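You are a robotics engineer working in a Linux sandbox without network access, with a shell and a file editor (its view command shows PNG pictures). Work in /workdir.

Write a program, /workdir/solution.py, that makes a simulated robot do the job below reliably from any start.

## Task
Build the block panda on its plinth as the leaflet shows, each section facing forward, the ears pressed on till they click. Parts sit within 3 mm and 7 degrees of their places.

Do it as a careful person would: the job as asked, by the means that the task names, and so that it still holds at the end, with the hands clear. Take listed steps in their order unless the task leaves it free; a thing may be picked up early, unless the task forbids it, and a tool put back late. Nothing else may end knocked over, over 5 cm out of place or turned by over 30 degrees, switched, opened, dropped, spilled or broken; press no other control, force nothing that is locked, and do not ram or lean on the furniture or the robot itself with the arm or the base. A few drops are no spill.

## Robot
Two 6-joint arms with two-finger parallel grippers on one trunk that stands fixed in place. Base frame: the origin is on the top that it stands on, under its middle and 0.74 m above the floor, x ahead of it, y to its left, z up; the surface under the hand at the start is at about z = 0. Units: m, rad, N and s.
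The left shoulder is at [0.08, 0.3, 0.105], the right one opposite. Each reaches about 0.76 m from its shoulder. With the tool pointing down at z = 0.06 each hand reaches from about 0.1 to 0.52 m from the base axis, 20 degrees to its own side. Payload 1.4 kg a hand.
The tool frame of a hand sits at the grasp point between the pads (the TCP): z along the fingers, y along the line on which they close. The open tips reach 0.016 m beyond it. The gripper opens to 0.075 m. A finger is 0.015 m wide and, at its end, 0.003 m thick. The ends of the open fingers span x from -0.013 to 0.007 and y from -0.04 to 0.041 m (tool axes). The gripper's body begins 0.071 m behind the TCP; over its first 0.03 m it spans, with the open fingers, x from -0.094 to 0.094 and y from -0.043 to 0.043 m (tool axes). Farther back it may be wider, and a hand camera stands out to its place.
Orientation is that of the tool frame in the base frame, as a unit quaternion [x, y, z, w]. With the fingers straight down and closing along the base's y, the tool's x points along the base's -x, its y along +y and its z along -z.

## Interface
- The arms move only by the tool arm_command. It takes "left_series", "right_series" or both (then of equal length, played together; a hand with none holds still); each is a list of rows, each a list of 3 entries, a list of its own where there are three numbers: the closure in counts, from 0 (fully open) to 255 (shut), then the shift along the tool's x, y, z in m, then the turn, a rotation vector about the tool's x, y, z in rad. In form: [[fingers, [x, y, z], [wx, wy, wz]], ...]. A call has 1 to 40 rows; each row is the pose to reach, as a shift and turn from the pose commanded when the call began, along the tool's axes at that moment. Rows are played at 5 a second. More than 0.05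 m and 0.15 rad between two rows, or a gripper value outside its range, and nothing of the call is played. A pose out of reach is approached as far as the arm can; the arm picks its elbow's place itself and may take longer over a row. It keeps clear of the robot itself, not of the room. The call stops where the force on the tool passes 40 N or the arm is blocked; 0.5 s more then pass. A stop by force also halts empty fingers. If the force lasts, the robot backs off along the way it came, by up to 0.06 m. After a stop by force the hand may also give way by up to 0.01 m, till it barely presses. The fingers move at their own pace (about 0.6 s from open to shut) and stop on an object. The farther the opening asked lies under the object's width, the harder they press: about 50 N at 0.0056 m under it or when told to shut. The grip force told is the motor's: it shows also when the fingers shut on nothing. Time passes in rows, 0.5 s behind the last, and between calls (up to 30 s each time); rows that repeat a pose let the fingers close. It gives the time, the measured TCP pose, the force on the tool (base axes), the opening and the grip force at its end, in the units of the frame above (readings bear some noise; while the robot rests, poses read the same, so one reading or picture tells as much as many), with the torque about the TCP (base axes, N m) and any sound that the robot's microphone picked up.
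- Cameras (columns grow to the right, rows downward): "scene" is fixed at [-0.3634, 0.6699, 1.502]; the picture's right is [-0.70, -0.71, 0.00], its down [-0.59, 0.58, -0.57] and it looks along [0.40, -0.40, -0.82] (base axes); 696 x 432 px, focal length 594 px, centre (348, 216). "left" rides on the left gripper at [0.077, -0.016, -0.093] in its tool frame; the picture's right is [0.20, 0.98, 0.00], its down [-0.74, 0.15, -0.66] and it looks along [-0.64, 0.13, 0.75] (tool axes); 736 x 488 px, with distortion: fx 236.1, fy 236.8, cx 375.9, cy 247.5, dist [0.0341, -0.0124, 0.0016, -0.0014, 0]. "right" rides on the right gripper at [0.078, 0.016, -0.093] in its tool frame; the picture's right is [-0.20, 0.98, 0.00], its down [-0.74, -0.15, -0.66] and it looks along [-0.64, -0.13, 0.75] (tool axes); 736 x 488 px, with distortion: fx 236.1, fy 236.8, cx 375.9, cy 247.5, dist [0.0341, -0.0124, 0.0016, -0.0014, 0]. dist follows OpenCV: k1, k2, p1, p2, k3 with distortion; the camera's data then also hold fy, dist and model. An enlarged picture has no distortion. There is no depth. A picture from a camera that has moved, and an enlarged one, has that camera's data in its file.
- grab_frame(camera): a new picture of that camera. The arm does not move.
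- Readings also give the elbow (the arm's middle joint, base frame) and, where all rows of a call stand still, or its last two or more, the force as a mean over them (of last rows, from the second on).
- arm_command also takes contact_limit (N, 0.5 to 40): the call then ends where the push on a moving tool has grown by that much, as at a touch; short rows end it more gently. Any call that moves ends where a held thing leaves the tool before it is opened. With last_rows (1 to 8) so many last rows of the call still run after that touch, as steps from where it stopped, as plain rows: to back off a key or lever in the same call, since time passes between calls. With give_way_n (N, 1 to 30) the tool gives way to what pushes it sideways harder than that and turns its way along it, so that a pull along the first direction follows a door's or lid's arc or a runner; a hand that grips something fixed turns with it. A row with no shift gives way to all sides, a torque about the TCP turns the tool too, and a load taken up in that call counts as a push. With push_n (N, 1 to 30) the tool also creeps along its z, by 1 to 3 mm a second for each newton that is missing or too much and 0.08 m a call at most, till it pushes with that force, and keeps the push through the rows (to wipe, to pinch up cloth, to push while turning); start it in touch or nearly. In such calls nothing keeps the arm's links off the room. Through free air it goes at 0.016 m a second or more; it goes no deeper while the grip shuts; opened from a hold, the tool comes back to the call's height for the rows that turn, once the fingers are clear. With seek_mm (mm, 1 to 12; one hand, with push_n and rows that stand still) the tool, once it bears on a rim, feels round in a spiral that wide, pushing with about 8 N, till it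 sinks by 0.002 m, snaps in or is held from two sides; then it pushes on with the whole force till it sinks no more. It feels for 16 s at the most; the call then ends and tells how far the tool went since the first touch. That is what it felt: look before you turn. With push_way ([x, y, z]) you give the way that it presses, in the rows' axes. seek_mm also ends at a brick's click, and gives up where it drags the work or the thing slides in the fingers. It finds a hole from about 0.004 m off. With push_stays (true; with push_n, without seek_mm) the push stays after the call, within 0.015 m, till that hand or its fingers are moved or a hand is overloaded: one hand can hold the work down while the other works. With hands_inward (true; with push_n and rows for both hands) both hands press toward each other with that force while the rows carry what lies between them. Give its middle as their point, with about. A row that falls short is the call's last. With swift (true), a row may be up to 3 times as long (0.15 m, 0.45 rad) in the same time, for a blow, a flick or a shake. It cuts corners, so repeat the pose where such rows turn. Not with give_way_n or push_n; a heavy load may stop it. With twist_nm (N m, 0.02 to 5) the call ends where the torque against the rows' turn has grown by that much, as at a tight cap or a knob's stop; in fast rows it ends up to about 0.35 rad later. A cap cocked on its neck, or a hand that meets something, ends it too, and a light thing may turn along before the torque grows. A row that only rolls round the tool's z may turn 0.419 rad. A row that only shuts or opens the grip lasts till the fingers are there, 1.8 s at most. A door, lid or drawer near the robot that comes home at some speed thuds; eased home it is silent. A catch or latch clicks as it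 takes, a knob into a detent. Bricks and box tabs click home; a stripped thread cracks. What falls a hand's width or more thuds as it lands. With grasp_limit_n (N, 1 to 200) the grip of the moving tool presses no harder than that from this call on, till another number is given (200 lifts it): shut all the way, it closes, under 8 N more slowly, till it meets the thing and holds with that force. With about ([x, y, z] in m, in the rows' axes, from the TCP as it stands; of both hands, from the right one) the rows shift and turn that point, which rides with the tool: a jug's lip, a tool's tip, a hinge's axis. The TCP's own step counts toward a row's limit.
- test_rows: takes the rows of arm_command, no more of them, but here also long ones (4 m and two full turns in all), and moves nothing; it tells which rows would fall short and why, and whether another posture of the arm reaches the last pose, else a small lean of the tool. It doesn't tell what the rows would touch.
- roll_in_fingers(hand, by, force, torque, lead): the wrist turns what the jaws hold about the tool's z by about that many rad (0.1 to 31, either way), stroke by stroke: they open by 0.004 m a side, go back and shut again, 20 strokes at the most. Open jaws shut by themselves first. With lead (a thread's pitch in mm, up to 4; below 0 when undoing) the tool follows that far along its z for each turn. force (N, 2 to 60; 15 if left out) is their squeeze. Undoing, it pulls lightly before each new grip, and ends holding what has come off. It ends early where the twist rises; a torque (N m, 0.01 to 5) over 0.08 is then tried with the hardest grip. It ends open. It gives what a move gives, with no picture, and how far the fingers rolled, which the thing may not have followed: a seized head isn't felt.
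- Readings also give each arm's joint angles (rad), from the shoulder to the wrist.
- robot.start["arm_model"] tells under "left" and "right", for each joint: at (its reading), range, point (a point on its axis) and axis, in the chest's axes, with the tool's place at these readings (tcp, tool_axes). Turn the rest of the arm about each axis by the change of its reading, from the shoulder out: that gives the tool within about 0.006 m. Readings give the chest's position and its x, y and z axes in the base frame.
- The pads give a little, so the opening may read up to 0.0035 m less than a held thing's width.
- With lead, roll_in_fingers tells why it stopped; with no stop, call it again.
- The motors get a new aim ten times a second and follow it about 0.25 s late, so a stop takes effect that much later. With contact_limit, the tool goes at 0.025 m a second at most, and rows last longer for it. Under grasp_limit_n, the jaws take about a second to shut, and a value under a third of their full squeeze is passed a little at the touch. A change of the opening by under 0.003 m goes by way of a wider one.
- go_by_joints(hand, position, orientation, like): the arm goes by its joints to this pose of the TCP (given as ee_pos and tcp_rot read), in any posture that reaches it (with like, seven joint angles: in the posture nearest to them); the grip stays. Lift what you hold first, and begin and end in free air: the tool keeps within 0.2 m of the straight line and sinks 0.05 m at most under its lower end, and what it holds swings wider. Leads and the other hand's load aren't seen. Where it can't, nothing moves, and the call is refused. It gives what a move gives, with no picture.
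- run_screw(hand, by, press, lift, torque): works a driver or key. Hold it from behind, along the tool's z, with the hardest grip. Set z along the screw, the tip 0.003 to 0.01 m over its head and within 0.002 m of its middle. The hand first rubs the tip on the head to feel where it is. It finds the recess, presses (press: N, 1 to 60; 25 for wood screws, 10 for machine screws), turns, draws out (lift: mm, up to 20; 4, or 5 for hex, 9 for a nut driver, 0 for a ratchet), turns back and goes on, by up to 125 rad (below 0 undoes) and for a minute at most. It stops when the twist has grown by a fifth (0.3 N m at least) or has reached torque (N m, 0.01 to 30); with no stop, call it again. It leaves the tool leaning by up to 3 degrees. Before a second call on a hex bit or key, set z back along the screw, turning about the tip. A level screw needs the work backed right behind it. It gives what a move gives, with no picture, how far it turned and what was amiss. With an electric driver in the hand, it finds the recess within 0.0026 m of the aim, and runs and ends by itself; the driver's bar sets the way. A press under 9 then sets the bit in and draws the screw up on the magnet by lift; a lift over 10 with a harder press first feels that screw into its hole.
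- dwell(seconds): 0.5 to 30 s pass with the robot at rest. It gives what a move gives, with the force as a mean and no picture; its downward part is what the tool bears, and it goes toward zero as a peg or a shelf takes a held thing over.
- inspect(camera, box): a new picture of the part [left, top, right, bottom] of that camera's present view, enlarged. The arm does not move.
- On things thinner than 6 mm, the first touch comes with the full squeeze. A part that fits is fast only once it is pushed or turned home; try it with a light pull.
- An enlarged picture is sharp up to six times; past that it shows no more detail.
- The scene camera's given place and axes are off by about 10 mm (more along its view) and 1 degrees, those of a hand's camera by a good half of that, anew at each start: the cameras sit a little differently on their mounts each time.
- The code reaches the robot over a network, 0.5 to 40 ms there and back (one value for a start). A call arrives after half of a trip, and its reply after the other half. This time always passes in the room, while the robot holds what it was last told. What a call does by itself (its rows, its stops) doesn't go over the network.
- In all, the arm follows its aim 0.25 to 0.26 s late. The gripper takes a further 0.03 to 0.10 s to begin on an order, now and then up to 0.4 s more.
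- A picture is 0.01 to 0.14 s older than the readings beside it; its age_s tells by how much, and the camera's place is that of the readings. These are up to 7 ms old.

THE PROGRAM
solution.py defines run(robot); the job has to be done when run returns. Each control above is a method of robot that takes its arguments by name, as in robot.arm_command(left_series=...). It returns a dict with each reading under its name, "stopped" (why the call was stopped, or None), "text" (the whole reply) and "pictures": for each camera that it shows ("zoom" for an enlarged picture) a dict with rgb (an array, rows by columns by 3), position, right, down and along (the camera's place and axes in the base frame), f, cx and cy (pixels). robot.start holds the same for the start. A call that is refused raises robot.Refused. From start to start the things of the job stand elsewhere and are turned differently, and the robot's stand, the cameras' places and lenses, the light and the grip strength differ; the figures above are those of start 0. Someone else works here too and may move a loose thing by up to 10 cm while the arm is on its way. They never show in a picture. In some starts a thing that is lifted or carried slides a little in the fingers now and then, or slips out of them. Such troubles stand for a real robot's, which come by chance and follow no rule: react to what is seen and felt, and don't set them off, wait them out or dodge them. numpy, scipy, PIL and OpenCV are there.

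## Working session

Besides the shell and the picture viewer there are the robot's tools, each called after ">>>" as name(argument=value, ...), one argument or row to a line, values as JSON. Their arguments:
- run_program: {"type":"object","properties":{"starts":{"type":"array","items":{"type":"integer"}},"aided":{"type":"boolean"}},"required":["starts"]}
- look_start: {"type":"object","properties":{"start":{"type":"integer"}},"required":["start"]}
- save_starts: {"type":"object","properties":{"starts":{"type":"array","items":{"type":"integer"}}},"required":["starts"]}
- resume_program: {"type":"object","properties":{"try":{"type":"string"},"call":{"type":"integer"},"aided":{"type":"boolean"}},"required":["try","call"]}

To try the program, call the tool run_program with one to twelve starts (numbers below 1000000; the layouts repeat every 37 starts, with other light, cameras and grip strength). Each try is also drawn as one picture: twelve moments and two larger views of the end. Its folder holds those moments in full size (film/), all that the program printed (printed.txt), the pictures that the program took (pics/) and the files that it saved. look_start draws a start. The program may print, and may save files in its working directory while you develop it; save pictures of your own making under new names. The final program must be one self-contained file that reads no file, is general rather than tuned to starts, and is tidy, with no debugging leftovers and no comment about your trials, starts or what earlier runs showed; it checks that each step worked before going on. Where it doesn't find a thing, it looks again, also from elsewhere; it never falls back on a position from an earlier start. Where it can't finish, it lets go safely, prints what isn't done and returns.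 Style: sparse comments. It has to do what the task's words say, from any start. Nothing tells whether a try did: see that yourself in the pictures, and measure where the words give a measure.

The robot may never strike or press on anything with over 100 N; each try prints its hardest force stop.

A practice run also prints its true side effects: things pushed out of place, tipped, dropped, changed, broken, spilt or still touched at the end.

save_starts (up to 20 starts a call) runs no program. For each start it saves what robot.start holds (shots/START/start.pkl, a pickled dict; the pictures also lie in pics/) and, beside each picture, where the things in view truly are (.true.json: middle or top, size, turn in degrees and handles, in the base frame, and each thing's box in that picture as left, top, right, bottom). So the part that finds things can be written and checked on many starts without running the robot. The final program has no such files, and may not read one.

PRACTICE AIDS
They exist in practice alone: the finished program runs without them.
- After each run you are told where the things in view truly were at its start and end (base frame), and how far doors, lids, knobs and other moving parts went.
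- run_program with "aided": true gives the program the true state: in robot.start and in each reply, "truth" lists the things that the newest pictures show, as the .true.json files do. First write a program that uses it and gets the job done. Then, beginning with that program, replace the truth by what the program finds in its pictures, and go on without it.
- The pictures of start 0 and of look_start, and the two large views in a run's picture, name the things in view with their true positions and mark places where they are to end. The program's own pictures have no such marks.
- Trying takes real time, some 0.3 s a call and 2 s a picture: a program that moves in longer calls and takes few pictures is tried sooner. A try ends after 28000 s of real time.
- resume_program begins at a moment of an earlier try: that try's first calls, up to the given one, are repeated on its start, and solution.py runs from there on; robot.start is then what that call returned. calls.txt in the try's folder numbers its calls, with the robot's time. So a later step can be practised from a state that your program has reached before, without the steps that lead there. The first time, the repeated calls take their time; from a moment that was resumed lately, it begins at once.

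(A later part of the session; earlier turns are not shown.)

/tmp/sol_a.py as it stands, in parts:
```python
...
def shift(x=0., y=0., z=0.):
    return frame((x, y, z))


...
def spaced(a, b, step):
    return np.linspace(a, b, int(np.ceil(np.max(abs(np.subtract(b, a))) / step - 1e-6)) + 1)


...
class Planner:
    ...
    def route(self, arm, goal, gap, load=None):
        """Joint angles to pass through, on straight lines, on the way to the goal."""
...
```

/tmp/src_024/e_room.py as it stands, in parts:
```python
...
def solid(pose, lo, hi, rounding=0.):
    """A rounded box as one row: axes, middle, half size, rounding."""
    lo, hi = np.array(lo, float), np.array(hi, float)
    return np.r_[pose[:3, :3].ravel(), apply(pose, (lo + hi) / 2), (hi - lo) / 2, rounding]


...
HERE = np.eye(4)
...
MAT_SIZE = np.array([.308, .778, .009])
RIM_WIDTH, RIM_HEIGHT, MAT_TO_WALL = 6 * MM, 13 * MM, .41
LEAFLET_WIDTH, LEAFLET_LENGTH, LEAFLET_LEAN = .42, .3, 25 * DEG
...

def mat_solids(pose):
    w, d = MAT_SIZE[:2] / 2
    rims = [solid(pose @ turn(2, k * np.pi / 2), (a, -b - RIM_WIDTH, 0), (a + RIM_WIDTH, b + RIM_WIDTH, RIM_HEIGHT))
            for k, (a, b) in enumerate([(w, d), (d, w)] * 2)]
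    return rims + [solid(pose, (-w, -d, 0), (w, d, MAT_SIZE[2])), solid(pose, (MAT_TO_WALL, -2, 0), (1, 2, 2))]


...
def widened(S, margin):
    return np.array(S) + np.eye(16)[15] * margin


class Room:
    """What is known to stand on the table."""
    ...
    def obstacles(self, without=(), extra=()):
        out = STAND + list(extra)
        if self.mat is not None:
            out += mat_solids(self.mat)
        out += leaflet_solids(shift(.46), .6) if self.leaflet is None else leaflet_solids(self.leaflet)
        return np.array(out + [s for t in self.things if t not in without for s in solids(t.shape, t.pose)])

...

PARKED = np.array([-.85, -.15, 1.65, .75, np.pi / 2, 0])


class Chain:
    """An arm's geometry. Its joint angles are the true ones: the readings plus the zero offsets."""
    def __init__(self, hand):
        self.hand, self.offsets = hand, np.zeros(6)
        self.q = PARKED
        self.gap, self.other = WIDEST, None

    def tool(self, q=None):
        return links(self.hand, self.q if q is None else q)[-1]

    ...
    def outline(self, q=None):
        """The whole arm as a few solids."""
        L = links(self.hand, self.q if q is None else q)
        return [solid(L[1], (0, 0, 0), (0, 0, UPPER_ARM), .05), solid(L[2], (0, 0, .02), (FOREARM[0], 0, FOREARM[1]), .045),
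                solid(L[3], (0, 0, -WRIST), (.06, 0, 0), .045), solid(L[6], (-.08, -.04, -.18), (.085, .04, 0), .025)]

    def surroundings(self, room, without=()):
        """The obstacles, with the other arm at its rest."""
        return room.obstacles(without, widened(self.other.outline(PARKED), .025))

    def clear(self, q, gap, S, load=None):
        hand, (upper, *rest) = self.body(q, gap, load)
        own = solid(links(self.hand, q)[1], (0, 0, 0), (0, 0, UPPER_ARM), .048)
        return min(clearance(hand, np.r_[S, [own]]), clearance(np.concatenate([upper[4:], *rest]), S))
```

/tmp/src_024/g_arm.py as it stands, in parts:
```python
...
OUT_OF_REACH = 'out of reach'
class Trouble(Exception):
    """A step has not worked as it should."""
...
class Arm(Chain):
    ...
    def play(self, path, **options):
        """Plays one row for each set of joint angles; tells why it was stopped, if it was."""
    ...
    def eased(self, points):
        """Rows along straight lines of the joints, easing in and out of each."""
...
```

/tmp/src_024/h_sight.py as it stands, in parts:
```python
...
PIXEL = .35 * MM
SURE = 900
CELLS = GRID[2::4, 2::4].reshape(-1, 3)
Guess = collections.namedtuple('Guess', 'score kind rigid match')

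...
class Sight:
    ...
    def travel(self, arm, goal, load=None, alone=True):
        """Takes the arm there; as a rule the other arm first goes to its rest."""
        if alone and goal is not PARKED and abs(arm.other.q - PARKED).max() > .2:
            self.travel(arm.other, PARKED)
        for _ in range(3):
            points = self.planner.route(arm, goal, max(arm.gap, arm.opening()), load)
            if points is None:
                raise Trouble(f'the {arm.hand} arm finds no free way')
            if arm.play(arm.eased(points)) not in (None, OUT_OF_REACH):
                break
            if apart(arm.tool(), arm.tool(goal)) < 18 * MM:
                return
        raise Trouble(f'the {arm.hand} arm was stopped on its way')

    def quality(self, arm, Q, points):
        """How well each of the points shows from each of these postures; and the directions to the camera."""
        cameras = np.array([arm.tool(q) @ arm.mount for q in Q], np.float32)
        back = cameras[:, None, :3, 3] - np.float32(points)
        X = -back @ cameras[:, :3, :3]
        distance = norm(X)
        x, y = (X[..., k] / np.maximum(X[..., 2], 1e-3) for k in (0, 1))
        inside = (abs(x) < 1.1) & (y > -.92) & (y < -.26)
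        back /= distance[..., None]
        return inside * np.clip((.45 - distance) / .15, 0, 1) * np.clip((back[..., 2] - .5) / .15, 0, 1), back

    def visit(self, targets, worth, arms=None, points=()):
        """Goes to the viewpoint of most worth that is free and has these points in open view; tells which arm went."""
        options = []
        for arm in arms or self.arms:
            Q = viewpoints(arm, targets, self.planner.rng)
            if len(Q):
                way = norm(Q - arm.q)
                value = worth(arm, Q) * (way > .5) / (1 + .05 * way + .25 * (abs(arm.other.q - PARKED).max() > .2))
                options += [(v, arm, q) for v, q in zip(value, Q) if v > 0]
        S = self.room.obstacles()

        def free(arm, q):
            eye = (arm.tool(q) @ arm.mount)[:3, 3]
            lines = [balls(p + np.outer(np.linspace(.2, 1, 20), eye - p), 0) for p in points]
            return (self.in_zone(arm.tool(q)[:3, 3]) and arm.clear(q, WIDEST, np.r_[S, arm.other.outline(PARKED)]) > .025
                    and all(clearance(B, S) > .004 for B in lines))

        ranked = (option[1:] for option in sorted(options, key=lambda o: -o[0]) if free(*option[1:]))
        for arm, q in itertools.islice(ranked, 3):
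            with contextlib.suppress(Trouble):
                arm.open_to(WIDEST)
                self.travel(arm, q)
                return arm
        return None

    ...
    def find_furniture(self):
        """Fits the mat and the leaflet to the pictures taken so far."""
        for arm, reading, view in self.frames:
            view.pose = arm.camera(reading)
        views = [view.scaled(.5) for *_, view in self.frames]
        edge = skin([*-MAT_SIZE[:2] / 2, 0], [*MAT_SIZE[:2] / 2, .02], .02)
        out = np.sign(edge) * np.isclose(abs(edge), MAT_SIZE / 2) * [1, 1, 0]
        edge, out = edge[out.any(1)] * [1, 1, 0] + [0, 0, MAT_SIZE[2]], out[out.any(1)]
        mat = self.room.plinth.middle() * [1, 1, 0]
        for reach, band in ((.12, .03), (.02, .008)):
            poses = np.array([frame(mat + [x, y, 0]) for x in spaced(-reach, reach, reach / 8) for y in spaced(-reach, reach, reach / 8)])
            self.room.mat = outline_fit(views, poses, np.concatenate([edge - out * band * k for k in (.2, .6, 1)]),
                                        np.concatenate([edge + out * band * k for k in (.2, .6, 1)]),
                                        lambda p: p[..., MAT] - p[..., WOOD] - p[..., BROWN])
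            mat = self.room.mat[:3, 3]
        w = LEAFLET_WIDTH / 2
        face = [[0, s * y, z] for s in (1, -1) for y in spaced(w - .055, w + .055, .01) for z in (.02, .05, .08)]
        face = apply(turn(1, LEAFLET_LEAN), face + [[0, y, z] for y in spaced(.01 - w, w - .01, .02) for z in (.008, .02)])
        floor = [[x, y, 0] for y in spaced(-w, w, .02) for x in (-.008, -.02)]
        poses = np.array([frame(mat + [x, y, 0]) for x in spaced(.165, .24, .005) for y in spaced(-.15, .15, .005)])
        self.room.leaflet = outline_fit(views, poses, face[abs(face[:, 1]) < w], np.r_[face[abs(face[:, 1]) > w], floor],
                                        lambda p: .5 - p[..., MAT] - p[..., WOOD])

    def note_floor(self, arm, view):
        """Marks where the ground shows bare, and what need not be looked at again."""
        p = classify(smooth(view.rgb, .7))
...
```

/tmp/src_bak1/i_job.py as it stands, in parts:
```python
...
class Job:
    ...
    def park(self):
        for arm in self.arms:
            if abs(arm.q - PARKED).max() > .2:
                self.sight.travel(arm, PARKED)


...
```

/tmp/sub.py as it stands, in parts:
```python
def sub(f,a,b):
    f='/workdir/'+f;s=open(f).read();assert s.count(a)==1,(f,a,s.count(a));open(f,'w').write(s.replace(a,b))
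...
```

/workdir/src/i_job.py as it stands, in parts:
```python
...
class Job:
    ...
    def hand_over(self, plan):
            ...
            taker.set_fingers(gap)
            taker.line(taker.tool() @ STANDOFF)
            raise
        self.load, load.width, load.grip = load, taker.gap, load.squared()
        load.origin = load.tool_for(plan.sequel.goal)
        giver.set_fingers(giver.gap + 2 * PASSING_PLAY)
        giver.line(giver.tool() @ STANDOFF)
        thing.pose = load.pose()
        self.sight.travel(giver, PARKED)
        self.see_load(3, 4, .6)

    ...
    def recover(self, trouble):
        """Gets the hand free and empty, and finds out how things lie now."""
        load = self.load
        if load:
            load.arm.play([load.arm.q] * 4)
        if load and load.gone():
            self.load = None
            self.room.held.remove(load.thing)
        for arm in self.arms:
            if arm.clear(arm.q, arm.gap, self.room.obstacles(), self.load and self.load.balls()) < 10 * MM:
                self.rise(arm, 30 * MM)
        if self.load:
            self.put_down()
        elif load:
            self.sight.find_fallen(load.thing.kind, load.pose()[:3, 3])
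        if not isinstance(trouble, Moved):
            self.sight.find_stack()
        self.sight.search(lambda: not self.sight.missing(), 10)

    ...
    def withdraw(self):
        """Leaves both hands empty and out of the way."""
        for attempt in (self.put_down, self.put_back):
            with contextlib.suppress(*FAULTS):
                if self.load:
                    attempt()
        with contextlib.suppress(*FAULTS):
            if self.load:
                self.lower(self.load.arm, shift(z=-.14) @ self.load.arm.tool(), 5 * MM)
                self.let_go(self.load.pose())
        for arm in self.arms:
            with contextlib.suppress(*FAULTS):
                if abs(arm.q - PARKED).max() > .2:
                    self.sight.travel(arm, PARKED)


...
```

```bash
cd /workdir; cat src/g_arm.py src/c_arm.py
```

```text
# ---------------------------------------------------------------- driving an arm

OUT_OF_REACH = 'out of reach'


class Trouble(Exception):
    """A step has not worked as it should."""


class Moved(Trouble):
    """Loose parts are not where the plan took them to be."""


class Lost(Trouble):
    """The plinth is not where it was."""


class Arm(Chain):
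    def __init__(self, robot, hand):
        super().__init__(hand)
        self.robot, self.counts, self.gains, self.clicked = robot, 0, np.ones(3), False
        self.take_in(robot.start)
        picture = robot.start['pictures'][hand]
        view = self.view_of(picture, HERE)
        self.K, self.size, self.gains = view.K, np.array(view.size), colour_cast(view)
        axes = Rotation.from_matrix(np.c_[picture['right'], picture['down'], picture['along']]).as_matrix()
        self.mount = self.fitted_mount = inv(self.tool()) @ frame(picture['position'], axes)

    def call(self, control, **arguments):
        try:
            reply = getattr(self.robot, control)(**arguments)
        except self.robot.Refused as refusal:
            raise Trouble(f'the robot refused a call ({refusal})') from refusal
        self.clicked |= any(sound in str(reply.get('heard')) for sound in ('snap', 'click'))
        return reply

    def take_in(self, reply):
        self.reply = reply
        self.reading = np.delete(reply[self.hand + '_joint angles'], 2)
        self.q, self.gap = self.reading + self.offsets, reply[self.hand + '_finger_gap']

    def camera(self, reading=None):
        return self.tool((self.reading if reading is None else reading) + self.offsets) @ self.mount

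    def rows(self, path):
        back = inv(self.tool(self.reading))
        steps = [back @ self.tool(q - self.offsets) for q in path]
        return [[self.counts, M[:3, 3].tolist(), rotvec(M).tolist()] for M in steps]

    def may_reach(self, q):
        """Whether the robot, which keeps clear of its own body, lets the arm take that posture."""
        if self.clear(q, WIDEST, np.array(STAND[1:])) > .025:
            return True
        above = np.array([q[0], -.2, 1.8, .9, np.pi / 2, q[5]])
        rows = self.rows([*np.linspace(self.q, above, 6)[1:], *np.linspace(above, q, 7)[1:]])
        text = self.call('test_rows', **{self.hand + '_series': rows})['text']
        return 'no clear posture' not in text or 'other arm' in text

    def play(self, path, **options):
        """Plays one row for each set of joint angles; tells why it was stopped, if it was."""
        while len(path):
            rows = list(itertools.takewhile(lambda row: norm(row[2]) < 2.8, self.rows(path[:40])))
            self.take_in(self.call('arm_command', **{self.hand + '_series': rows}, **options))
            self.other.take_in(self.reply)
            if self.reply['stopped'] or OUT_OF_REACH in self.reply['text']:
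                return self.reply['stopped'] or OUT_OF_REACH
            path = path[len(rows):]
            if len(path):
                path = self.eased(path[:1])[:-1] + path
        return None

    def eased(self, points):
        """Rows along straight lines of the joints, easing in and out of each."""
        path = [self.q]
        for q in points:
            start = path[-1]
            poses = [self.tool(p) for p in np.linspace(start, q, 9)]
            pace = max(max(norm(d[:3]) / .045, norm(d[3:]) / .135) for d in map(offset, poses, poses[1:]))
            n = int(8 * pace) + 3
            speed = np.minimum(np.minimum(np.arange(1, n + 1), np.arange(n, 0, -1)), 2)
            path += [start + (q - start) * share for share in np.cumsum(speed) / speed.sum()]
        return path[1:]

    def line(self, M, pivot=None, step=12 * MM, **options):
        """Goes straight to a near pose, as far as it can be reached."""
        start = self.tool()
        d = offset(start, M)
        n = int(max(norm(d[:3]) / step, norm(d[3:]) / .06)) + 1
        path = [self.solve(nudge(start, d * k / n), pivot)[0] for k in range(1, n + 1)]
        path = list(itertools.takewhile(lambda q: q is not None, path))
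        if not path or norm(d[:3]) > .15:
            return OUT_OF_REACH
        return self.play(path + path[-1:], **options)

    def open_to(self, gap):
        self.counts = int(np.clip(round(255 * (1 - gap / WIDEST)), 0, 255))

    def opening(self):
        return WIDEST * (1 - self.counts / 255)

    def set_fingers(self, gap):
        self.open_to(gap)
        self.play([self.q] * 3)

    def view_of(self, picture, pose):
        K = np.array([[picture['f'], 0, picture['cx']], [0, picture.get('fy', picture['f']), picture['cy']], [0, 0, 1]])
        rgb = np.clip(picture['rgb'] * np.float32(self.gains), 0, 255)
        view = View(rgb.astype(np.float32), K, pose)
        if np.any(picture.get('dist', 0)):
            view.rgb, view.valid = (cv2.undistort(a, K, np.array(picture['dist'])) for a in (view.rgb, view.valid))
        return view

    def shoot(self, points=None):
        """A whole picture, or one enlarged around these points."""
        if points is None:
            return self.view_of(self.call('grab_frame', camera=self.hand)['pictures'][self.hand], self.camera())
        X = apply(inv(self.camera()), points) @ self.K.T
        uv = np.clip(X[:, :2] / np.maximum(X[:, 2:], .01), 0, self.size)
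        return self.enlarge((uv.min(0) + uv.max(0)) / 2, np.clip((np.ptp(uv, axis=0) / self.size).max(), 1 / 6, .9))

    def enlarge(self, middle, share):
        size = self.size * share
        corner = np.clip(middle - size / 2, 0, self.size - size)
        reply = self.call('inspect', camera=self.hand, box=[int(v) for v in (*corner, *corner + size)])
        return self.view_of(reply['pictures']['zoom'], self.camera())

    def hide_hand(self, view, bodies=()):
        """Masks what the hand hides."""
        tool = view.pose @ inv(self.mount)
        d = Drawing(view, [(s, tool @ M) for s, M in fingers(self.gap)] + list(bodies), False)
        hidden = np.isin(d.body, (0, 1))[d.face] | view.cover([solid(tool, (-.094, -.052, -.1), (.008, .052, -.062))])
        view.valid = view.valid * ~grown(hidden, view.K[0, 0] * .014)
        return view

    def find_mount(self, views):
        """Where the camera truly sits, from the open fingers in pictures with different backgrounds."""
        view = View(np.max([v.rgb for v in views], 0), views[0].K, self.mount)
        tips = np.array([0, 0, .016])
        small = view.scaled(.25)
        dark = np.float32(np.clip(4.45 - colour_features(small.rgb)[..., 0], -.4, .4))[..., None] * np.ones(6, np.float32)
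        way = unit(tips - self.mount[:3, 3])
        trials = []
        for depth in (-.012, -.006, 0, .006, .012):
            score, uv = slide(small, dark, [(s, frame(way * depth) @ M) for s, M in fingers(self.gap)], 22)
            ray = unit(small.rays(small.project(tips) + uv))
            trials.append((score, self.mount[:3, 3] + ray * (norm(tips - self.mount[:3, 3]) + depth)))
        hand = Rigid(frame(max(trials, key=lambda t: t[0])[1]), [(s, frame(-tips) @ M) for s, M in fingers(self.gap)],
                     spread(6, .4))
        view.valid[int(view.project([.006, 0, -.028])[1]):] = 0
        align(view, [hand], [], [(k, blur, False, False, 1) for k, blur in
                                 ((.25, 2), (.25, 2), (.25, 1.5), (.5, 2), (.5, 1.5), (1, 1.5), (1, 1))])
        self.mount = self.fitted_mount = frame(tips) @ inv(hand.pose) @ self.mount


Sighting = collections.namedtuple('Sighting', 'arm reading thing relative weight')
JOINT_AXES = [(2, -1), (1, 0), (1, 0), (1, 0), (0, 1), (2, 1)]


def sighting(arm, thing, rigid, camera):
    """A thing's pose as seen from the camera, weighted by the fit and by how loosely the arm holds its pose."""
    L = lever(rigid.pose[:3, 3] - camera[:3, 3])
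    variance = 4 * np.linalg.inv(rigid.seen + spread(30, 10)) + L @ np.linalg.inv(spread(1.5, .3)) @ L.T
    return Sighting(arm, arm.reading, thing, inv(camera) @ rigid.pose, np.linalg.inv(variance))


def calibrate(arms, sightings, level_of):
    """Finds the joints' zero offsets and the things' poses that agree best with all sightings."""
    things = list(dict.fromkeys(s.thing for s in sightings))
    n = 12 * len(arms)
    for _ in range(5):
        H, g = np.zeros((n + 6 * len(things),) * 2), np.zeros(n + 6 * len(things))

        def add(columns, J, weight, error, robust=True):
            if robust:
                weight = weight / (1 + error @ weight @ error / 20)
            H[np.ix_(columns, columns)] += J.T @ weight @ J
            g[columns] -= J.T @ weight @ error

        for k, arm in enumerate(arms):
            add(12 * k + np.arange(6), np.eye(6), np.eye(6) / (2.5 * DEG) ** 2, arm.offsets, False)
            add(12 * k + np.arange(6, 12), np.eye(6), spread(.15, .5), offset(HERE, arm.mount @ inv(arm.fitted_mount)), False)
        for k, thing in enumerate(things):
            level, doubt = level_of(thing)
            error = [0, 0, thing.pose[2, 3] - level, *np.cross([0, 0, 1], thing.pose[:3, 2])]
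            add(n + 6 * k + np.arange(6), np.eye(6), spread([1e4, 1e4, doubt], [.5, .5, 1e4]) * thing.upright(), np.array(error))
        for s in sightings:
            L = links(s.arm.hand, s.reading + s.arm.offsets)
            seen = L[-1] @ s.arm.mount @ s.relative
            axes = [M[:3, a] * (sign * SIDE[s.arm.hand] or 1) for M, (a, sign) in zip(L, JOINT_AXES)] + list(L[-1][:3, :3].T)
            turns = [np.r_[np.cross(a, seen[:3, 3] - M[:3, 3]), a] for a, M in zip(axes, L + [L[-1]] * 2)]
            J = np.c_[np.array(turns[:6]).T, np.r_[L[-1][:3, :3], np.zeros((3, 3))], np.array(turns[6:]).T, -np.eye(6)]
            add(np.r_[12 * arms.index(s.arm) + np.arange(12), n + 6 * things.index(s.thing) + np.arange(6)],
                J, s.weight, offset(s.thing.pose, seen))
        step = np.linalg.solve(H, g)
        for arm, d in zip(arms, step[:n].reshape(-1, 12)):
            arm.offsets = arm.offsets + d[:6]
            arm.mount, arm.q = nudge(HERE, d[6:]) @ arm.mount, arm.reading + arm.offsets
        for thing, d in zip(things, step[n:].reshape(-1, 6)):
            thing.pose = nudge(thing.pose, d)
# ---------------------------------------------------------------- the arms

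HANDS = ('left', 'right')
SIDE = {'left': 1, 'right': -1}
DOWN = np.diag([-1., 1, -1, 1])
JOINT_LOW = np.array([-2.583, -1.536, .035, -1.536, .035, -2.059])
JOINT_HIGH = np.array([3.019, 2.059, 3.054, 1.536, 3.107, 2.059])
UPPER_ARM, FOREARM, WRIST, TOOL, CRANK = .264, (.245, .06), .0735, .1668, .044


def links(hand, q):
    """The frames of the six links, then that of the tool."""
    s = SIDE[hand]
    steps = [shift(.06, .3 * s) @ turn(2, -s * q[0]), shift(.02, 0, .105) @ turn(1, q[1]),
             shift(z=UPPER_ARM) @ turn(1, q[2] - np.pi / 2), shift(FOREARM[0], 0, FOREARM[1]) @ turn(1, q[3] - np.pi / 2),
             shift(z=-WRIST) @ turn(0, s * (q[4] - np.pi / 2)), turn(2, s * q[5]), shift(-CRANK, 0, -TOOL) @ DOWN]
    return list(itertools.accumulate(steps, np.matmul))


def joints_for(hand, M):
    """Joint angles for one tool pose or an array of them; NaN where it is too far."""
    s = SIDE[hand]
    x, z = M[..., :3, 0], M[..., :3, 2]
    w = M[..., :3, 3] - CRANK * x - TOOL * z - [.06, .3 * s, 0]
    pan = np.arctan2(w[..., 1], w[..., 0])
    c, n = np.cos(pan), np.sin(pan)
    (zr, zs), (xr, xs) = [(v[..., 0] * c + v[..., 1] * n, v[..., 1] * c - v[..., 0] * n) for v in (z, x)]
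    pitch, yaw = np.arctan2(-zr, -z[..., 2]), np.arcsin(np.clip(zs, -1, 1))
    u = np.hypot(w[..., 0], w[..., 1]) + WRIST * np.sin(pitch) - .02
    v = w[..., 2] + WRIST * np.cos(pitch) - .105
    d = np.hypot(u, v)
    cos = (UPPER_ARM ** 2 + d * d - norm(FOREARM) ** 2) / (2 * UPPER_ARM * d)
    lean = np.arctan2(u, v) - np.arccos(np.where(d < UPPER_ARM + norm(FOREARM), np.clip(cos, -1, 1), np.nan))
    dip = np.arctan2(FOREARM[1], FOREARM[0]) - np.arctan2(v - UPPER_ARM * np.cos(lean), u - UPPER_ARM * np.sin(lean))
    ahead, up = xr * np.cos(pitch) - x[..., 2] * np.sin(pitch), xr * np.sin(pitch) + x[..., 2] * np.cos(pitch)
    roll = np.arctan2(-xs * np.cos(yaw) - up * np.sin(yaw), -ahead)
    return np.stack([-s * pan, lean, dip - lean + np.pi / 2, pitch - dip + np.pi / 2, np.pi / 2 + s * yaw, s * roll], -1)


# A finger in cross sections: z, x from, x to, thickness.
FINGER = np.array([[16, -5.5, 5, 1.7], [14, -8, 6, 2.2], [-12, -32, 6, 6.5], [-32, -51, 6, 15],
                   [-45, -68, 6, 20.5], [-56, -94, 6, 25], [-72, -94, 6, 25]]) * MM
WIDEST = 75 * MM


def finger_shape(side):
    shape = Shape()
    rings = np.array([[[b, 0, z], [b, side * t, z], [a, side * t, z], [a, 0, z]][::side] for z, a, b, t in FINGER])
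    shape.add(rings[0], BLACK, 0, rings[0, 0])
    for level, (hi, lo) in enumerate(zip(rings, rings[1:])):
        for i in range(4):
            shape.add([lo[i - 1], lo[i], hi[i], hi[i - 1]], BLACK, 2 + i, hi[0])
    shape.boxes.append([rings.min((0, 1)), rings.max((0, 1))])
    return shape.finish()


FINGERS = {side: finger_shape(side) for side in (1, -1)}


def fingers(gap):
    return [(FINGERS[side], shift(y=side * gap / 2)) for side in FINGERS]
```

```bash
cd /workdir; ls shots/50 shots/50/pics dev; cat dev/t12.py; cat dev/env.py; cat dev/sub.py; cat src/a_base.py | head -60
```

```text
dev:
__pycache__
build.py
c1.py
c2.py
c3.py
c4.py
c5.py
c6.py
cam14.pkl
cam15.pkl
cam16.pkl
cam3.pkl
cam5.pkl
cam6.pkl
env.py
f1.py
f2.py
f3.py
f4.py
fake.py
gmm.py
k1.py
k2.py
k3.py
k4.py
kin.py
labels.py
launch.py
lay.py
lib.py
model.txt
o1.txt
o2.txt
px.npy
show.py
sub.py
t.sh
t1.py
t10.py
t11.py
t12.py
t13.py
t14.py
t15.py
t16.py
t17.py
t18.py
t19.py
t2.py
t20.py
t21.py
t22.py
t23.py
t24.py
t3.py
t4.py
t5.py
t6.py
t7.py
t8.py
t9.py
top.py
v1.py
v2.py
v3.py
v4.py
v5.py
v6.py
x1.py
x2.py
x3.py
x4.py
x5.py

shots/50:
pics
start.pkl

shots/50/pics:
000_left.json
000_left.png
000_left.true.json
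000_right.json
000_right.png
000_right.true.json
000_scene.json
000_scene.png
000_scene.true.json
exec(open('/workdir/dev/env.py').read());exec(open('/workdir/dev/lay.py').read())
def room_of(st):
    L=layout(st);room=Room();room.floor[:]=1
    room.things=[Thing(*true_pose(t)) for t in L if t['name'] in NAMES]
    best=None
    for x in (.345,.295):
        for y in np.arange(-.145,.31,.05):
            room.mat=shift(x,y);e=sum(abs(apply(t.pose,t.shape.corners)[:,2].min()-room.level(t.middle()))>.004 for t in room.things)+abs(y-room.things[0].pose[1,3])*3+abs(x+.02-room.things[0].pose[0,3])*3
            if best is None or e<best[0]: best=(e,x,y)
    room.plinth=room.things[0];room.plinth.step=0;room.mat=shift(*best[1:]);room.leaflet=shift(best[1]+.19,best[2])
    if st in (2,9): room.leaflet=shift(.535,{2:-.025,9:-.07}[st])
    for t in room.things: t.pose[2,3]+=(room.level(t.middle()) if t.step is None else .009)-apply(t.pose,t.shape.corners)[:,2].min()
    return room
Chain.may_reach=lambda s,q: s.clear(q,.06,np.array(STAND[1:]))>0
if __name__=='__main__':
  rng=np.random.default_rng(int(sys.argv[1]))
  for st in map(int,sys.argv[2:] or range(20)):
    room=room_of(st);arms=[Chain(h) for h in HANDS];P=Planner(room,arms);pl=room.things[0];out=[];t0=time.time()
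    for a,b in zip(arms,arms[::-1]): a.other=b;a.offsets=rng.normal(size=6)*2*DEG*(sys.argv[1]!='0')
    for n,s in enumerate(STEPS[1:],1):
        goal=pl.pose@s.place;res='';c=[t for t in room.things if t.kind==s.kind and t.step is None]
        if not c: room.things.append(Thing(s.kind,goal));room.things[-1].step=n;out.append('none');continue
        for _ in range(5):
            m=p=P.next_move(c,[goal]+[goal@HALF_TURN]*(s.kind in SYMMETRIC))
            if not m: t=c[0];res+='FAIL'+str(t.middle().round(2));break
            t=p.thing;final=p.final;a=p.arm;res+='*'*CARES.index(p.care)+('' if t in c else '('+t.kind+')')+a.hand[0]
            tool=t.pose@p.hold['pose'];q=a.solve(shift(z=rise_above(t.shape,t.pose,tool))@tool)[0]
            r=P.route(a,q,p.hold['width']+2*p.care.play);res+='!' if r is None else str(len(r))
            a.q=a.solve(shift(z=.02)@tool)[0]
            q=a.solve(frame(apply(frame(R=goal[:3,:3]),s.aside)*final+[0,0,HOVER])@p.goal@p.hold['pose'])[0]
            r=None if q is None else P.route(a,q,p.hold['width'],moved(inv(p.hold['pose']),part_balls(t.shape)));res+='!' if r is None else str(len(r))
            t.pose=p.goal;tool=t.pose@p.hold['pose'];a.q=a.solve(shift(z=rise_above(t.shape,t.pose,tool))@tool)[0]
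            r=P.route(a,PARKED,p.hold['width']+2*p.care.play);res+='!' if r is None else '';a.q=PARKED
            if final: break
        t.pose=goal;t.step=n;out.append(res)
    print('%2d'%st,' '.join(out),round(time.time()-t0,1),flush=True)
import glob,sys,pickle,os,time,json
os.environ["OPENBLAS_NUM_THREADS"]="1"
for _f in sorted(glob.glob('/workdir/src/*.py')): exec(compile(open(_f).read(),_f,'exec'),globals())
np.set_printoptions(precision=4,suppress=True,linewidth=170)
NAMES={'weighted plinth':'plinth','hip section':'hip','belly section':'belly','panda arm':'arm','panda leg':'leg','panda foot':'foot','shoulder section':'shoulder','panda scarf':'scarf','snout section':'snout','eye section':'eyes','head top':'head','panda ear':'ear'}
def true_pose(t):
    k=NAMES[t['name']];s=SHAPES[k];M=frame(t['centre'])@turn(2,t['yaw']*DEG)
    hz=(s.lo[2]+s.hi[2]+(PEG_HEIGHT if len(s.pegs) else 0))/2
    return k,M@shift(-s.middle[0],-s.middle[1],-hz)
def pic_view(c):
    K=np.array([[c['f'],0,c['cx']],[0,c.get('fy',c['f']),c['cy']],[0,0,1]]);rgb=c['rgb']
    if 'dist' in c: rgb=cv2.undistort(rgb,K,np.array(c['dist']))
    return View(rgb,K,frame(c['position'],Rotation.from_matrix(np.c_[c['right'],c['down'],c['along']]).as_matrix()))
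def overlay(view,bodies,fine=True,gam=.7,col=(255,0,255),mode='body'):
    d=Drawing(view,bodies,fine);g=d.group[d.face]
    if mode=='body': g=(d.body[d.face]+1)*64+d.colour[g]*2+(d.kind[g]==0)*(g>0)
    g=g.astype(np.uint16);e=cv2.dilate(g,np.ones((2,2)))!=cv2.erode(g,np.ones((2,2)))
    o=((view.rgb/255.)**gam*255).astype(np.uint8);o[e]=o[e]*.35+np.array(col)*.65;return o
def sheet(ims,n=4,path='/workdir/m.png',size=None):
    if size: ims=[cv2.resize(i,size,interpolation=cv2.INTER_AREA) for i in ims]
    ims=ims+[ims[0]*0]*(-len(ims)%n)
    cv2.imwrite(path,np.vstack([np.hstack(ims[i:i+n]) for i in range(0,len(ims),n)])[...,::-1])
def label(im,s,y=18):
    im=np.ascontiguousarray(im);cv2.putText(im,s,(4,y),0,.55,(0,0,0),3);cv2.putText(im,s,(4,y),0,.55,(255,255,0),1);return im
def fmt(d): return np.r_[d[:3]/MM,d[3:]/DEG].round(2)
def sub(f,a,b):
    f='/workdir/'+f;s=open(f).read();assert s.count(a)==1,(f,a,s.count(a));open(f,'w').write(s.replace(a,b))
def between(f,a,b,new):
    f='/workdir/'+f;s=open(f).read();i=s.index(a);j=s.index(b,i+1) if b else len(s);open(f,'w').write(s[:i]+new+s[j:])
"""Builds the block panda on its plinth, guided by the two hand cameras."""
import collections
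import contextlib
import functools
import itertools

import cv2
import numpy as np
from scipy.sparse.csgraph import dijkstra
from scipy.spatial import ConvexHull
from scipy.spatial.distance import cdist
from scipy.spatial.transform import Rotation

MM = 1e-3
DEG = np.pi / 180
UP = np.array([0., 0, 1])


# ---------------------------------------------------------------- geometry

def rot(v):
    return cv2.Rodrigues(np.asarray(v, float))[0]


def rotvec(R):
    return Rotation.from_matrix(R[:3, :3]).as_rotvec()


def frame(p=(0, 0, 0), R=np.eye(3)):
    M = np.eye(4)
    M[:3, :3], M[:3, 3] = R, p
    return M


def shift(x=0., y=0., z=0.):
    return frame((x, y, z))


def turn(axis, angle):
    c, s = np.cos(angle), np.sin(angle)
    i, j = (axis + 1) % 3, (axis + 2) % 3
    M = np.eye(4)
    M[i, i], M[i, j], M[j, i], M[j, j] = c, -s, s, c
    return M


def inv(M):
    return frame(-M[:3, :3].T @ M[:3, 3], M[:3, :3].T)


def apply(M, P):
    """Points moved by one pose, or by each of an array of poses."""
    if M.ndim > 2:
        return P @ M[..., :3, :3].swapaxes(-1, -2) + M[..., None, :3, 3]
    return np.asarray(P) @ M[:3, :3].T + M[:3, 3]


def nudge(M, d):
    """M shifted by d[:3] and turned about its own origin by d[3:], in the outer axes."""
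    U, _, V = np.linalg.svd(rot(d[3:]) @ M[:3, :3])
```

View /workdir/runs/025_start50/film.png

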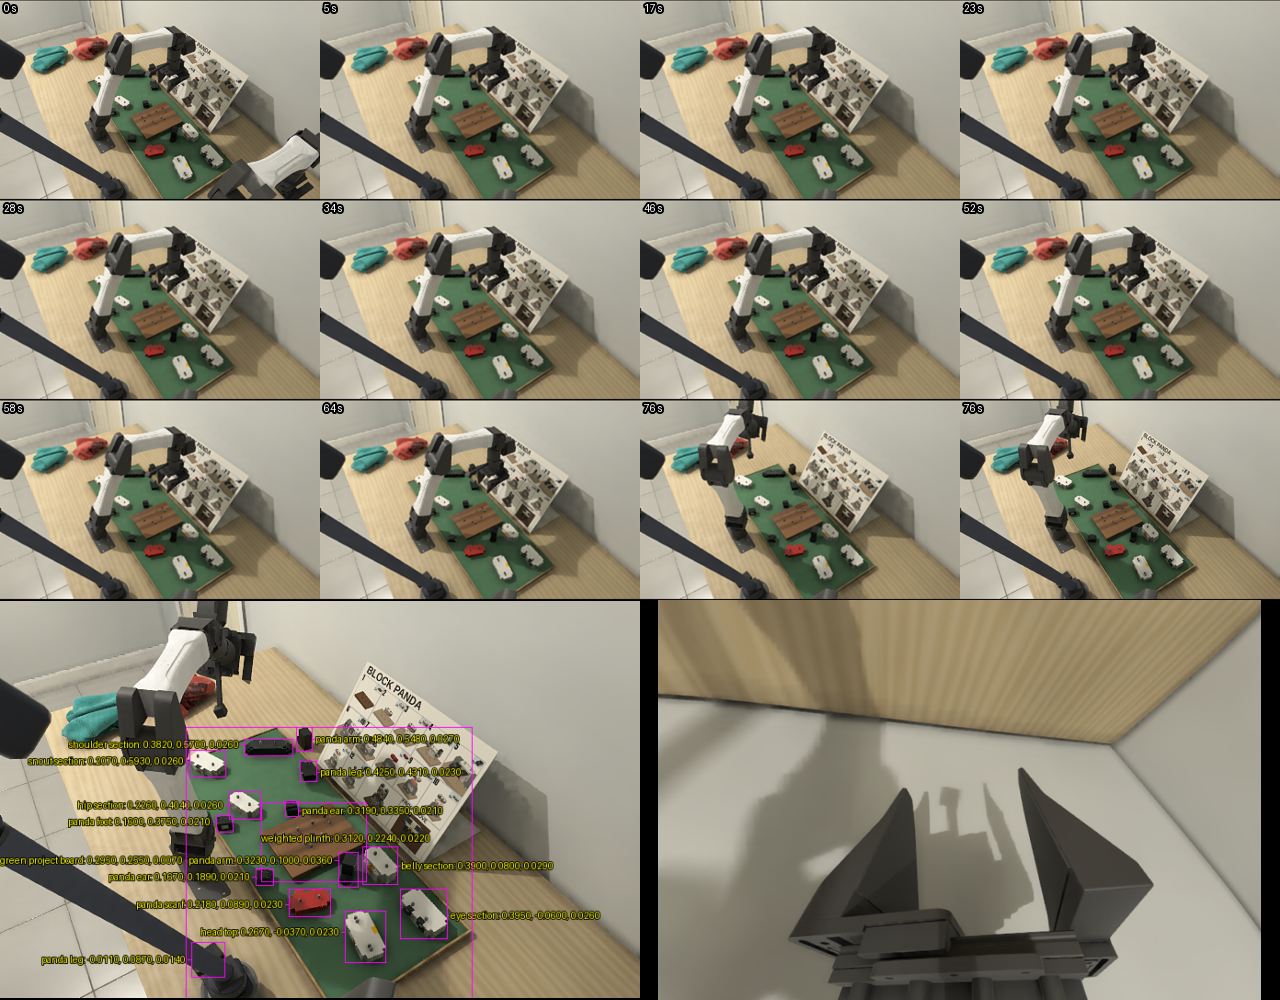

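```bash
cd /workdir; cat runs/0*/printed.txt | grep -E "^(Step|Not|Final|The)" | sed -E 's/Step [0-9]+: //' | sort | uniq -c | sort -rn | head -30; cat runs/025_start45/printed.txt; head -c 1500 runs/025_start45/calls.txt; wc runs/025_start45/calls.txt
```

```text
     23 The panda is built.
     19 a part has been moved.
     17 there is no way to take the hip.
     14 the ear is not where it was.
     13 there is no place to set the belly down.
     12 the arm does not sit in its place.
      8 there is no way to take the arm.
      8 the plinth is not where it was.
      7 something is in the way of the scarf.
      5 the right arm was stopped on its way.
      5 the left arm was stopped on its way.
      5 something is in the way of the arm.
      4 the right hand was stopped.
      4 the leg does not sit in its place.
      3 the shoulder is not where it was.
      3 the leg has slid too far in the fingers.
      3 the leg does not go onto its pegs.
      3 the fingers do not get round the hip.
      3 something is in the way of the foot.
      2 the leg is not where it was.
      2 the fingers do not get round the eyes.
      2 the fingers do not get round the arm.
      2 the arm has slid too far in the fingers.
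      1 the snout does not lie in the fingers as it should.
      1 the snout does not go onto its pegs.
      1 the scarf has slipped out of the fingers.
      1 the leg does not lie in the fingers as it should.
      1 the head is not where it was.
      1 the head does not go onto its pegs.
      1 the foot is not where it should be.
Step 4: something is in the way of the arm.
Step 4: something is in the way of the arm.
Step 11: a part has been moved.
Step 15: a part has been moved.
The panda is built.
1 3.1 s arm_command
2 6.1 s arm_command
3 6.1 s inspect
4 6.2 s grab_frame
5 6.4 s inspect
6 9.6 s arm_command
7 9.6 s inspect
8 9.6 s grab_frame
9 9.8 s inspect
10 13.0 s arm_command
11 13.0 s inspect
12 13.2 s grab_frame
13 13.3 s inspect
14 18.6 s arm_command
15 22.9 s arm_command
16 22.9 s inspect
17 22.9 s grab_frame
18 23.1 s inspect
19 25.6 s arm_command
20 25.6 s inspect
21 25.6 s grab_frame
22 25.8 s inspect
23 28.5 s arm_command
24 28.5 s inspect
25 28.8 s grab_frame
26 29.0 s inspect
27 32.4 s arm_command
28 32.4 s grab_frame
29 32.6 s inspect
30 35.1 s inspect
31 36.8 s inspect
32 37.5 s inspect
33 39.1 s inspect
34 41.3 s inspect
35 44.6 s inspect
36 49.1 s inspect
37 55.5 s arm_command
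38 55.5 s grab_frame
39 55.9 s inspect
40 58.7 s arm_command
41 58.7 s grab_frame
42 62.1 s arm_command
43 66.4 s arm_command
44 66.4 s grab_frame
45 66.8 s inspect
46 69.4 s inspect
47 71.3 s inspect
48 73.5 s inspect
49 80.5 s arm_command
50 80.5 s grab_frame
51 80.8 s inspect
52 82.2 s inspect
53 90.1 s arm_command
54 90.1 s grab_frame
55 90.6 s inspect
56 92.4 s inspect
57 94.7 s inspect
58 96.8 s inspect
59 101.4 s arm_command
60 101.4 s inspect
61 103.5 s grab_frame
62 108.4 s arm_command
63 108.4 s inspect
64 110.4 s grab_frame
65 112.8 s arm_command
66 112.8 s inspect
67 114.9 s grab_frame
68 117.8 s arm_command
69 117.8 s inspect
70 119.7 s grab_frame
71 121.8 s arm_command
72 121.8 s inspect
73 123.7 s grab_frame
74 131.2 s arm_command
75 136.8 s arm_command
76 136.8 s g  460  1840 10174 runs/025_start45/calls.txt
```

```bash
cd /workdir; grep -n "PARKED" src/*.py dev/*.py | cut -c1-170; cat > /tmp/e1.py <<'EOF'
exec(open('/workdir/dev/sub.py').read())
f='src/e_room.py'
sub(f,"RIM_WIDTH, RIM_HEIGHT, MAT_TO_WALL = 6 * MM, 13 * MM, .41","RIM_WIDTH, RIM_HEIGHT, MAT_TO_WALL, MAT_TO_SIDE = 6 * MM, 13 * MM, .41, .83")
sub(f,"""def mat_solids(pose):
""","""def side_walls(pose, distance):
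    return [solid(pose, (-2, distance, 0), (2, 2, 2)), solid(pose, (-2, -2, 0), (2, -distance, 2))]


def mat_solids(pose):
""")
sub(f,"""        if self.mat is not None:
            out += mat_solids(self.mat)
""","""        out += side_walls(HERE, .53) if self.mat is None else mat_solids(self.mat) + side_walls(self.mat, MAT_TO_SIDE)
""")
sub(f,"""PARKED = np.array([-.85, -.15, 1.65, .75, np.pi / 2, 0])
""","""RESTS = [np.array([pan, -.15, 1.65, .75, np.pi / 2, 0]) for pan in spaced(-.85, 0, .05)]
""")
sub(f,"""        self.q = PARKED
""","""        self.q = self.rest = RESTS[-1]
""")
sub(f,"""    def surroundings(self, room, without=()):
""","""    def choose_rest(self, room):
        \"\"\"The arm rests as far out to its side as the walls allow.\"\"\"
        self.rest = next((q for q in RESTS if self.clear(q, WIDEST, room.obstacles()) > .04), RESTS[-1])

    def resting(self):
        return abs(self.q - self.rest).max() < .2

    def surroundings(self, room, without=()):
""")
sub(f,"self.other.outline(PARKED)","self.other.outline(self.other.rest)")
f='src/h_sight.py'
sub(f,"""        if alone and goal is not PARKED and abs(arm.other.q - PARKED).max() > .2:
            self.travel(arm.other, PARKED)
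        for _ in range(3):
""","""        if alone:
            self.park(arm.other)
        if arm.bumps >= MOST_BUMPS:
            raise Trouble(f'the {arm.hand} arm keeps meeting something unseen')
        for _ in range(3):
""")
sub(f,"""            if arm.play(arm.eased(points)) not in (None, OUT_OF_REACH):
                break
""","""            if arm.play(arm.eased(points)) not in (None, OUT_OF_REACH):
                arm.bumps += 1
                break
""")
sub(f,"""    def quality(self, arm, Q, points):
""","""    def park(self, arm):
        if not arm.resting():
            self.travel(arm, arm.rest, alone=False)

    def quality(self, arm, Q, points):
""")
sub(f,".25 * (abs(arm.other.q - PARKED).max() > .2))",".25 * (not arm.other.resting()))")
sub(f,"arm.other.outline(PARKED)","arm.other.outline(arm.other.rest)")
sub(f,"SURE = 900\n","SURE = 900\nMOST_BUMPS = 5\n")
sub(f,"""        for arm in self.arms:
            tips, found = [], 0
""","""        for arm in self.arms:
            arm.choose_rest(room)
        for arm in self.arms:
            tips, found = [], 0
""")
sub(f,"""                                        lambda p: .5 - p[..., MAT] - p[..., WOOD])
""","""                                        lambda p: .5 - p[..., MAT] - p[..., WOOD])
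        for arm in self.arms:
            arm.choose_rest(self.room)
""")
f='src/i_job.py'
sub(f,"self.sight.travel(giver, PARKED)","self.sight.park(giver)")
sub(f,"""                if abs(arm.q - PARKED).max() > .2:
                    self.sight.travel(arm, PARKED)
""","""                self.sight.park(arm)
""")
sub('src/g_arm.py',"""        self.robot, self.counts, self.gains, self.clicked = robot, 0, np.ones(3), False
""","""        self.robot, self.counts, self.gains, self.clicked, self.bumps = robot, 0, np.ones(3), False, 0
""")
sub('dev/t12.py',"a.offsets=rng.normal(size=6)*2*DEG*(sys.argv[1]!='0')","a.offsets=rng.normal(size=6)*2*DEG*(sys.argv[1]!='0');a.choose_rest(room);a.q=a.rest")
sub('dev/t12.py',"r=P.route(a,PARKED,","r=P.route(a,a.rest,")
sub('dev/t12.py',"a.q=PARKED","a.q=a.rest")
EOF
python /tmp/e1.py; cat > /tmp/r.py <<'EOF'
exec(open('/workdir/dev/env.py').read())
for my in (None,-.145,.05,.155,.205,.255,.305):
    room=Room()
    if my is not None: room.mat=shift(.295,my);room.leaflet=shift(.485,my)
    for h in HANDS:
        a=Chain(h);a.choose_rest(room);print(my,h,a.rest[0].round(2),a.tool(a.rest)[:3,3].round(2),round(a.clear(a.rest,WIDEST,room.obstacles()),3))
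EOF
python /tmp/r.py; grep -n "def clearance" -A3 src/e_room.py
```

```text
src/e_room.py:199:PARKED = np.array([-.85, -.15, 1.65, .75, np.pi / 2, 0])
src/e_room.py:207:        self.q = PARKED
src/e_room.py:248:        return room.obstacles(without, widened(self.other.outline(PARKED), .025))
src/h_sight.py:95:        if alone and goal is not PARKED and abs(arm.other.q - PARKED).max() > .2:
src/h_sight.py:96:            self.travel(arm.other, PARKED)
src/h_sight.py:125:                value = worth(arm, Q) * (way > .5) / (1 + .05 * way + .25 * (abs(arm.other.q - PARKED).max() > .2))
src/h_sight.py:132:            return (self.in_zone(arm.tool(q)[:3, 3]) and arm.clear(q, WIDEST, np.r_[S, arm.other.outline(PARKED)]) > .025
src/i_job.py:236:        self.sight.travel(giver, PARKED)
src/i_job.py:503:                if abs(arm.q - PARKED).max() > .2:
src/i_job.py:504:                    self.sight.travel(arm, PARKED)
dev/t12.py:33:            r=P.route(a,PARKED,p.hold['width']+2*p.care.play);res+='!' if r is None else '';a.q=PARKED
dev/t21.py:14:        ok&=np.array([k and S.in_zone(a.tool(x)[:3,3]) and a.clear(x,WIDEST,np.r_[room.obstacles(),a.other.outline(PARKED)])>.025 for k,x in zip(ok,Q)])
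dev/x4.py:5:    for a in arms: a.play(a.eased([PARKED]))
None left 0.0 [0.44 0.3  0.26] 0.03
None right 0.0 [ 0.44 -0.3   0.26] 0.03
-0.145 left 0.0 [0.44 0.3  0.26] 0.03
-0.145 right 0.0 [ 0.44 -0.3   0.26] 0.03
0.05 left 0.0 [0.44 0.3  0.26] 0.03
0.05 right 0.0 [ 0.44 -0.3   0.26] 0.03
0.155 left 0.0 [0.44 0.3  0.26] 0.03
0.155 right 0.0 [ 0.44 -0.3   0.26] 0.03
0.205 left 0.0 [0.44 0.3  0.26] 0.03
0.205 right 0.0 [ 0.44 -0.3   0.26] 0.03
0.255 left 0.0 [0.44 0.3  0.26] 0.03
0.255 right 0.0 [ 0.44 -0.3   0.26] 0.03
0.305 left 0.0 [0.44 0.3  0.26] 0.03
0.305 right 0.0 [ 0.44 -0.3   0.26] 0.03
59:def clearance(B, S, enough=.03):
60-    """How far a set of balls, or each of an array of such sets, is from the solids."""
61-    flat = B.reshape(-1, 4)
62-    out = np.full(len(flat), enough)
```

```bash
cd /workdir; cat > /tmp/e1.py <<'EOF'
exec(open('/workdir/dev/sub.py').read())
f='src/e_room.py'
sub(f,"""        self.rest = next((q for q in RESTS if self.clear(q, WIDEST, room.obstacles()) > .04), RESTS[-1])
""","""        S = widened(room.obstacles(), .02)
        self.rest = next((q for q in RESTS if self.clear(q, WIDEST, S) > .02), RESTS[-1])
""")
EOF
python /tmp/e1.py; python /tmp/r.py
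```

```text
None left -0.3 [0.42 0.41 0.26] 0.03
None right -0.3 [ 0.42 -0.41  0.26] 0.03
-0.145 left -0.85 [0.31 0.59 0.26] 0.03
-0.145 right -0.85 [ 0.31 -0.59  0.26] 0.03
0.05 left -0.85 [0.31 0.59 0.26] 0.03
0.05 right -0.85 [ 0.31 -0.59  0.26] 0.03
0.155 left -0.85 [0.31 0.59 0.26] 0.03
0.155 right -0.8 [ 0.32 -0.57  0.26] 0.03
0.205 left -0.85 [0.31 0.59 0.26] 0.03
0.205 right -0.6 [ 0.37 -0.51  0.26] 0.03
0.255 left -0.85 [0.31 0.59 0.26] 0.03
0.255 right -0.45 [ 0.4  -0.47  0.26] 0.03
0.305 left -0.85 [0.31 0.59 0.26] 0.03
0.305 right -0.3 [ 0.42 -0.41  0.26] 0.03
```

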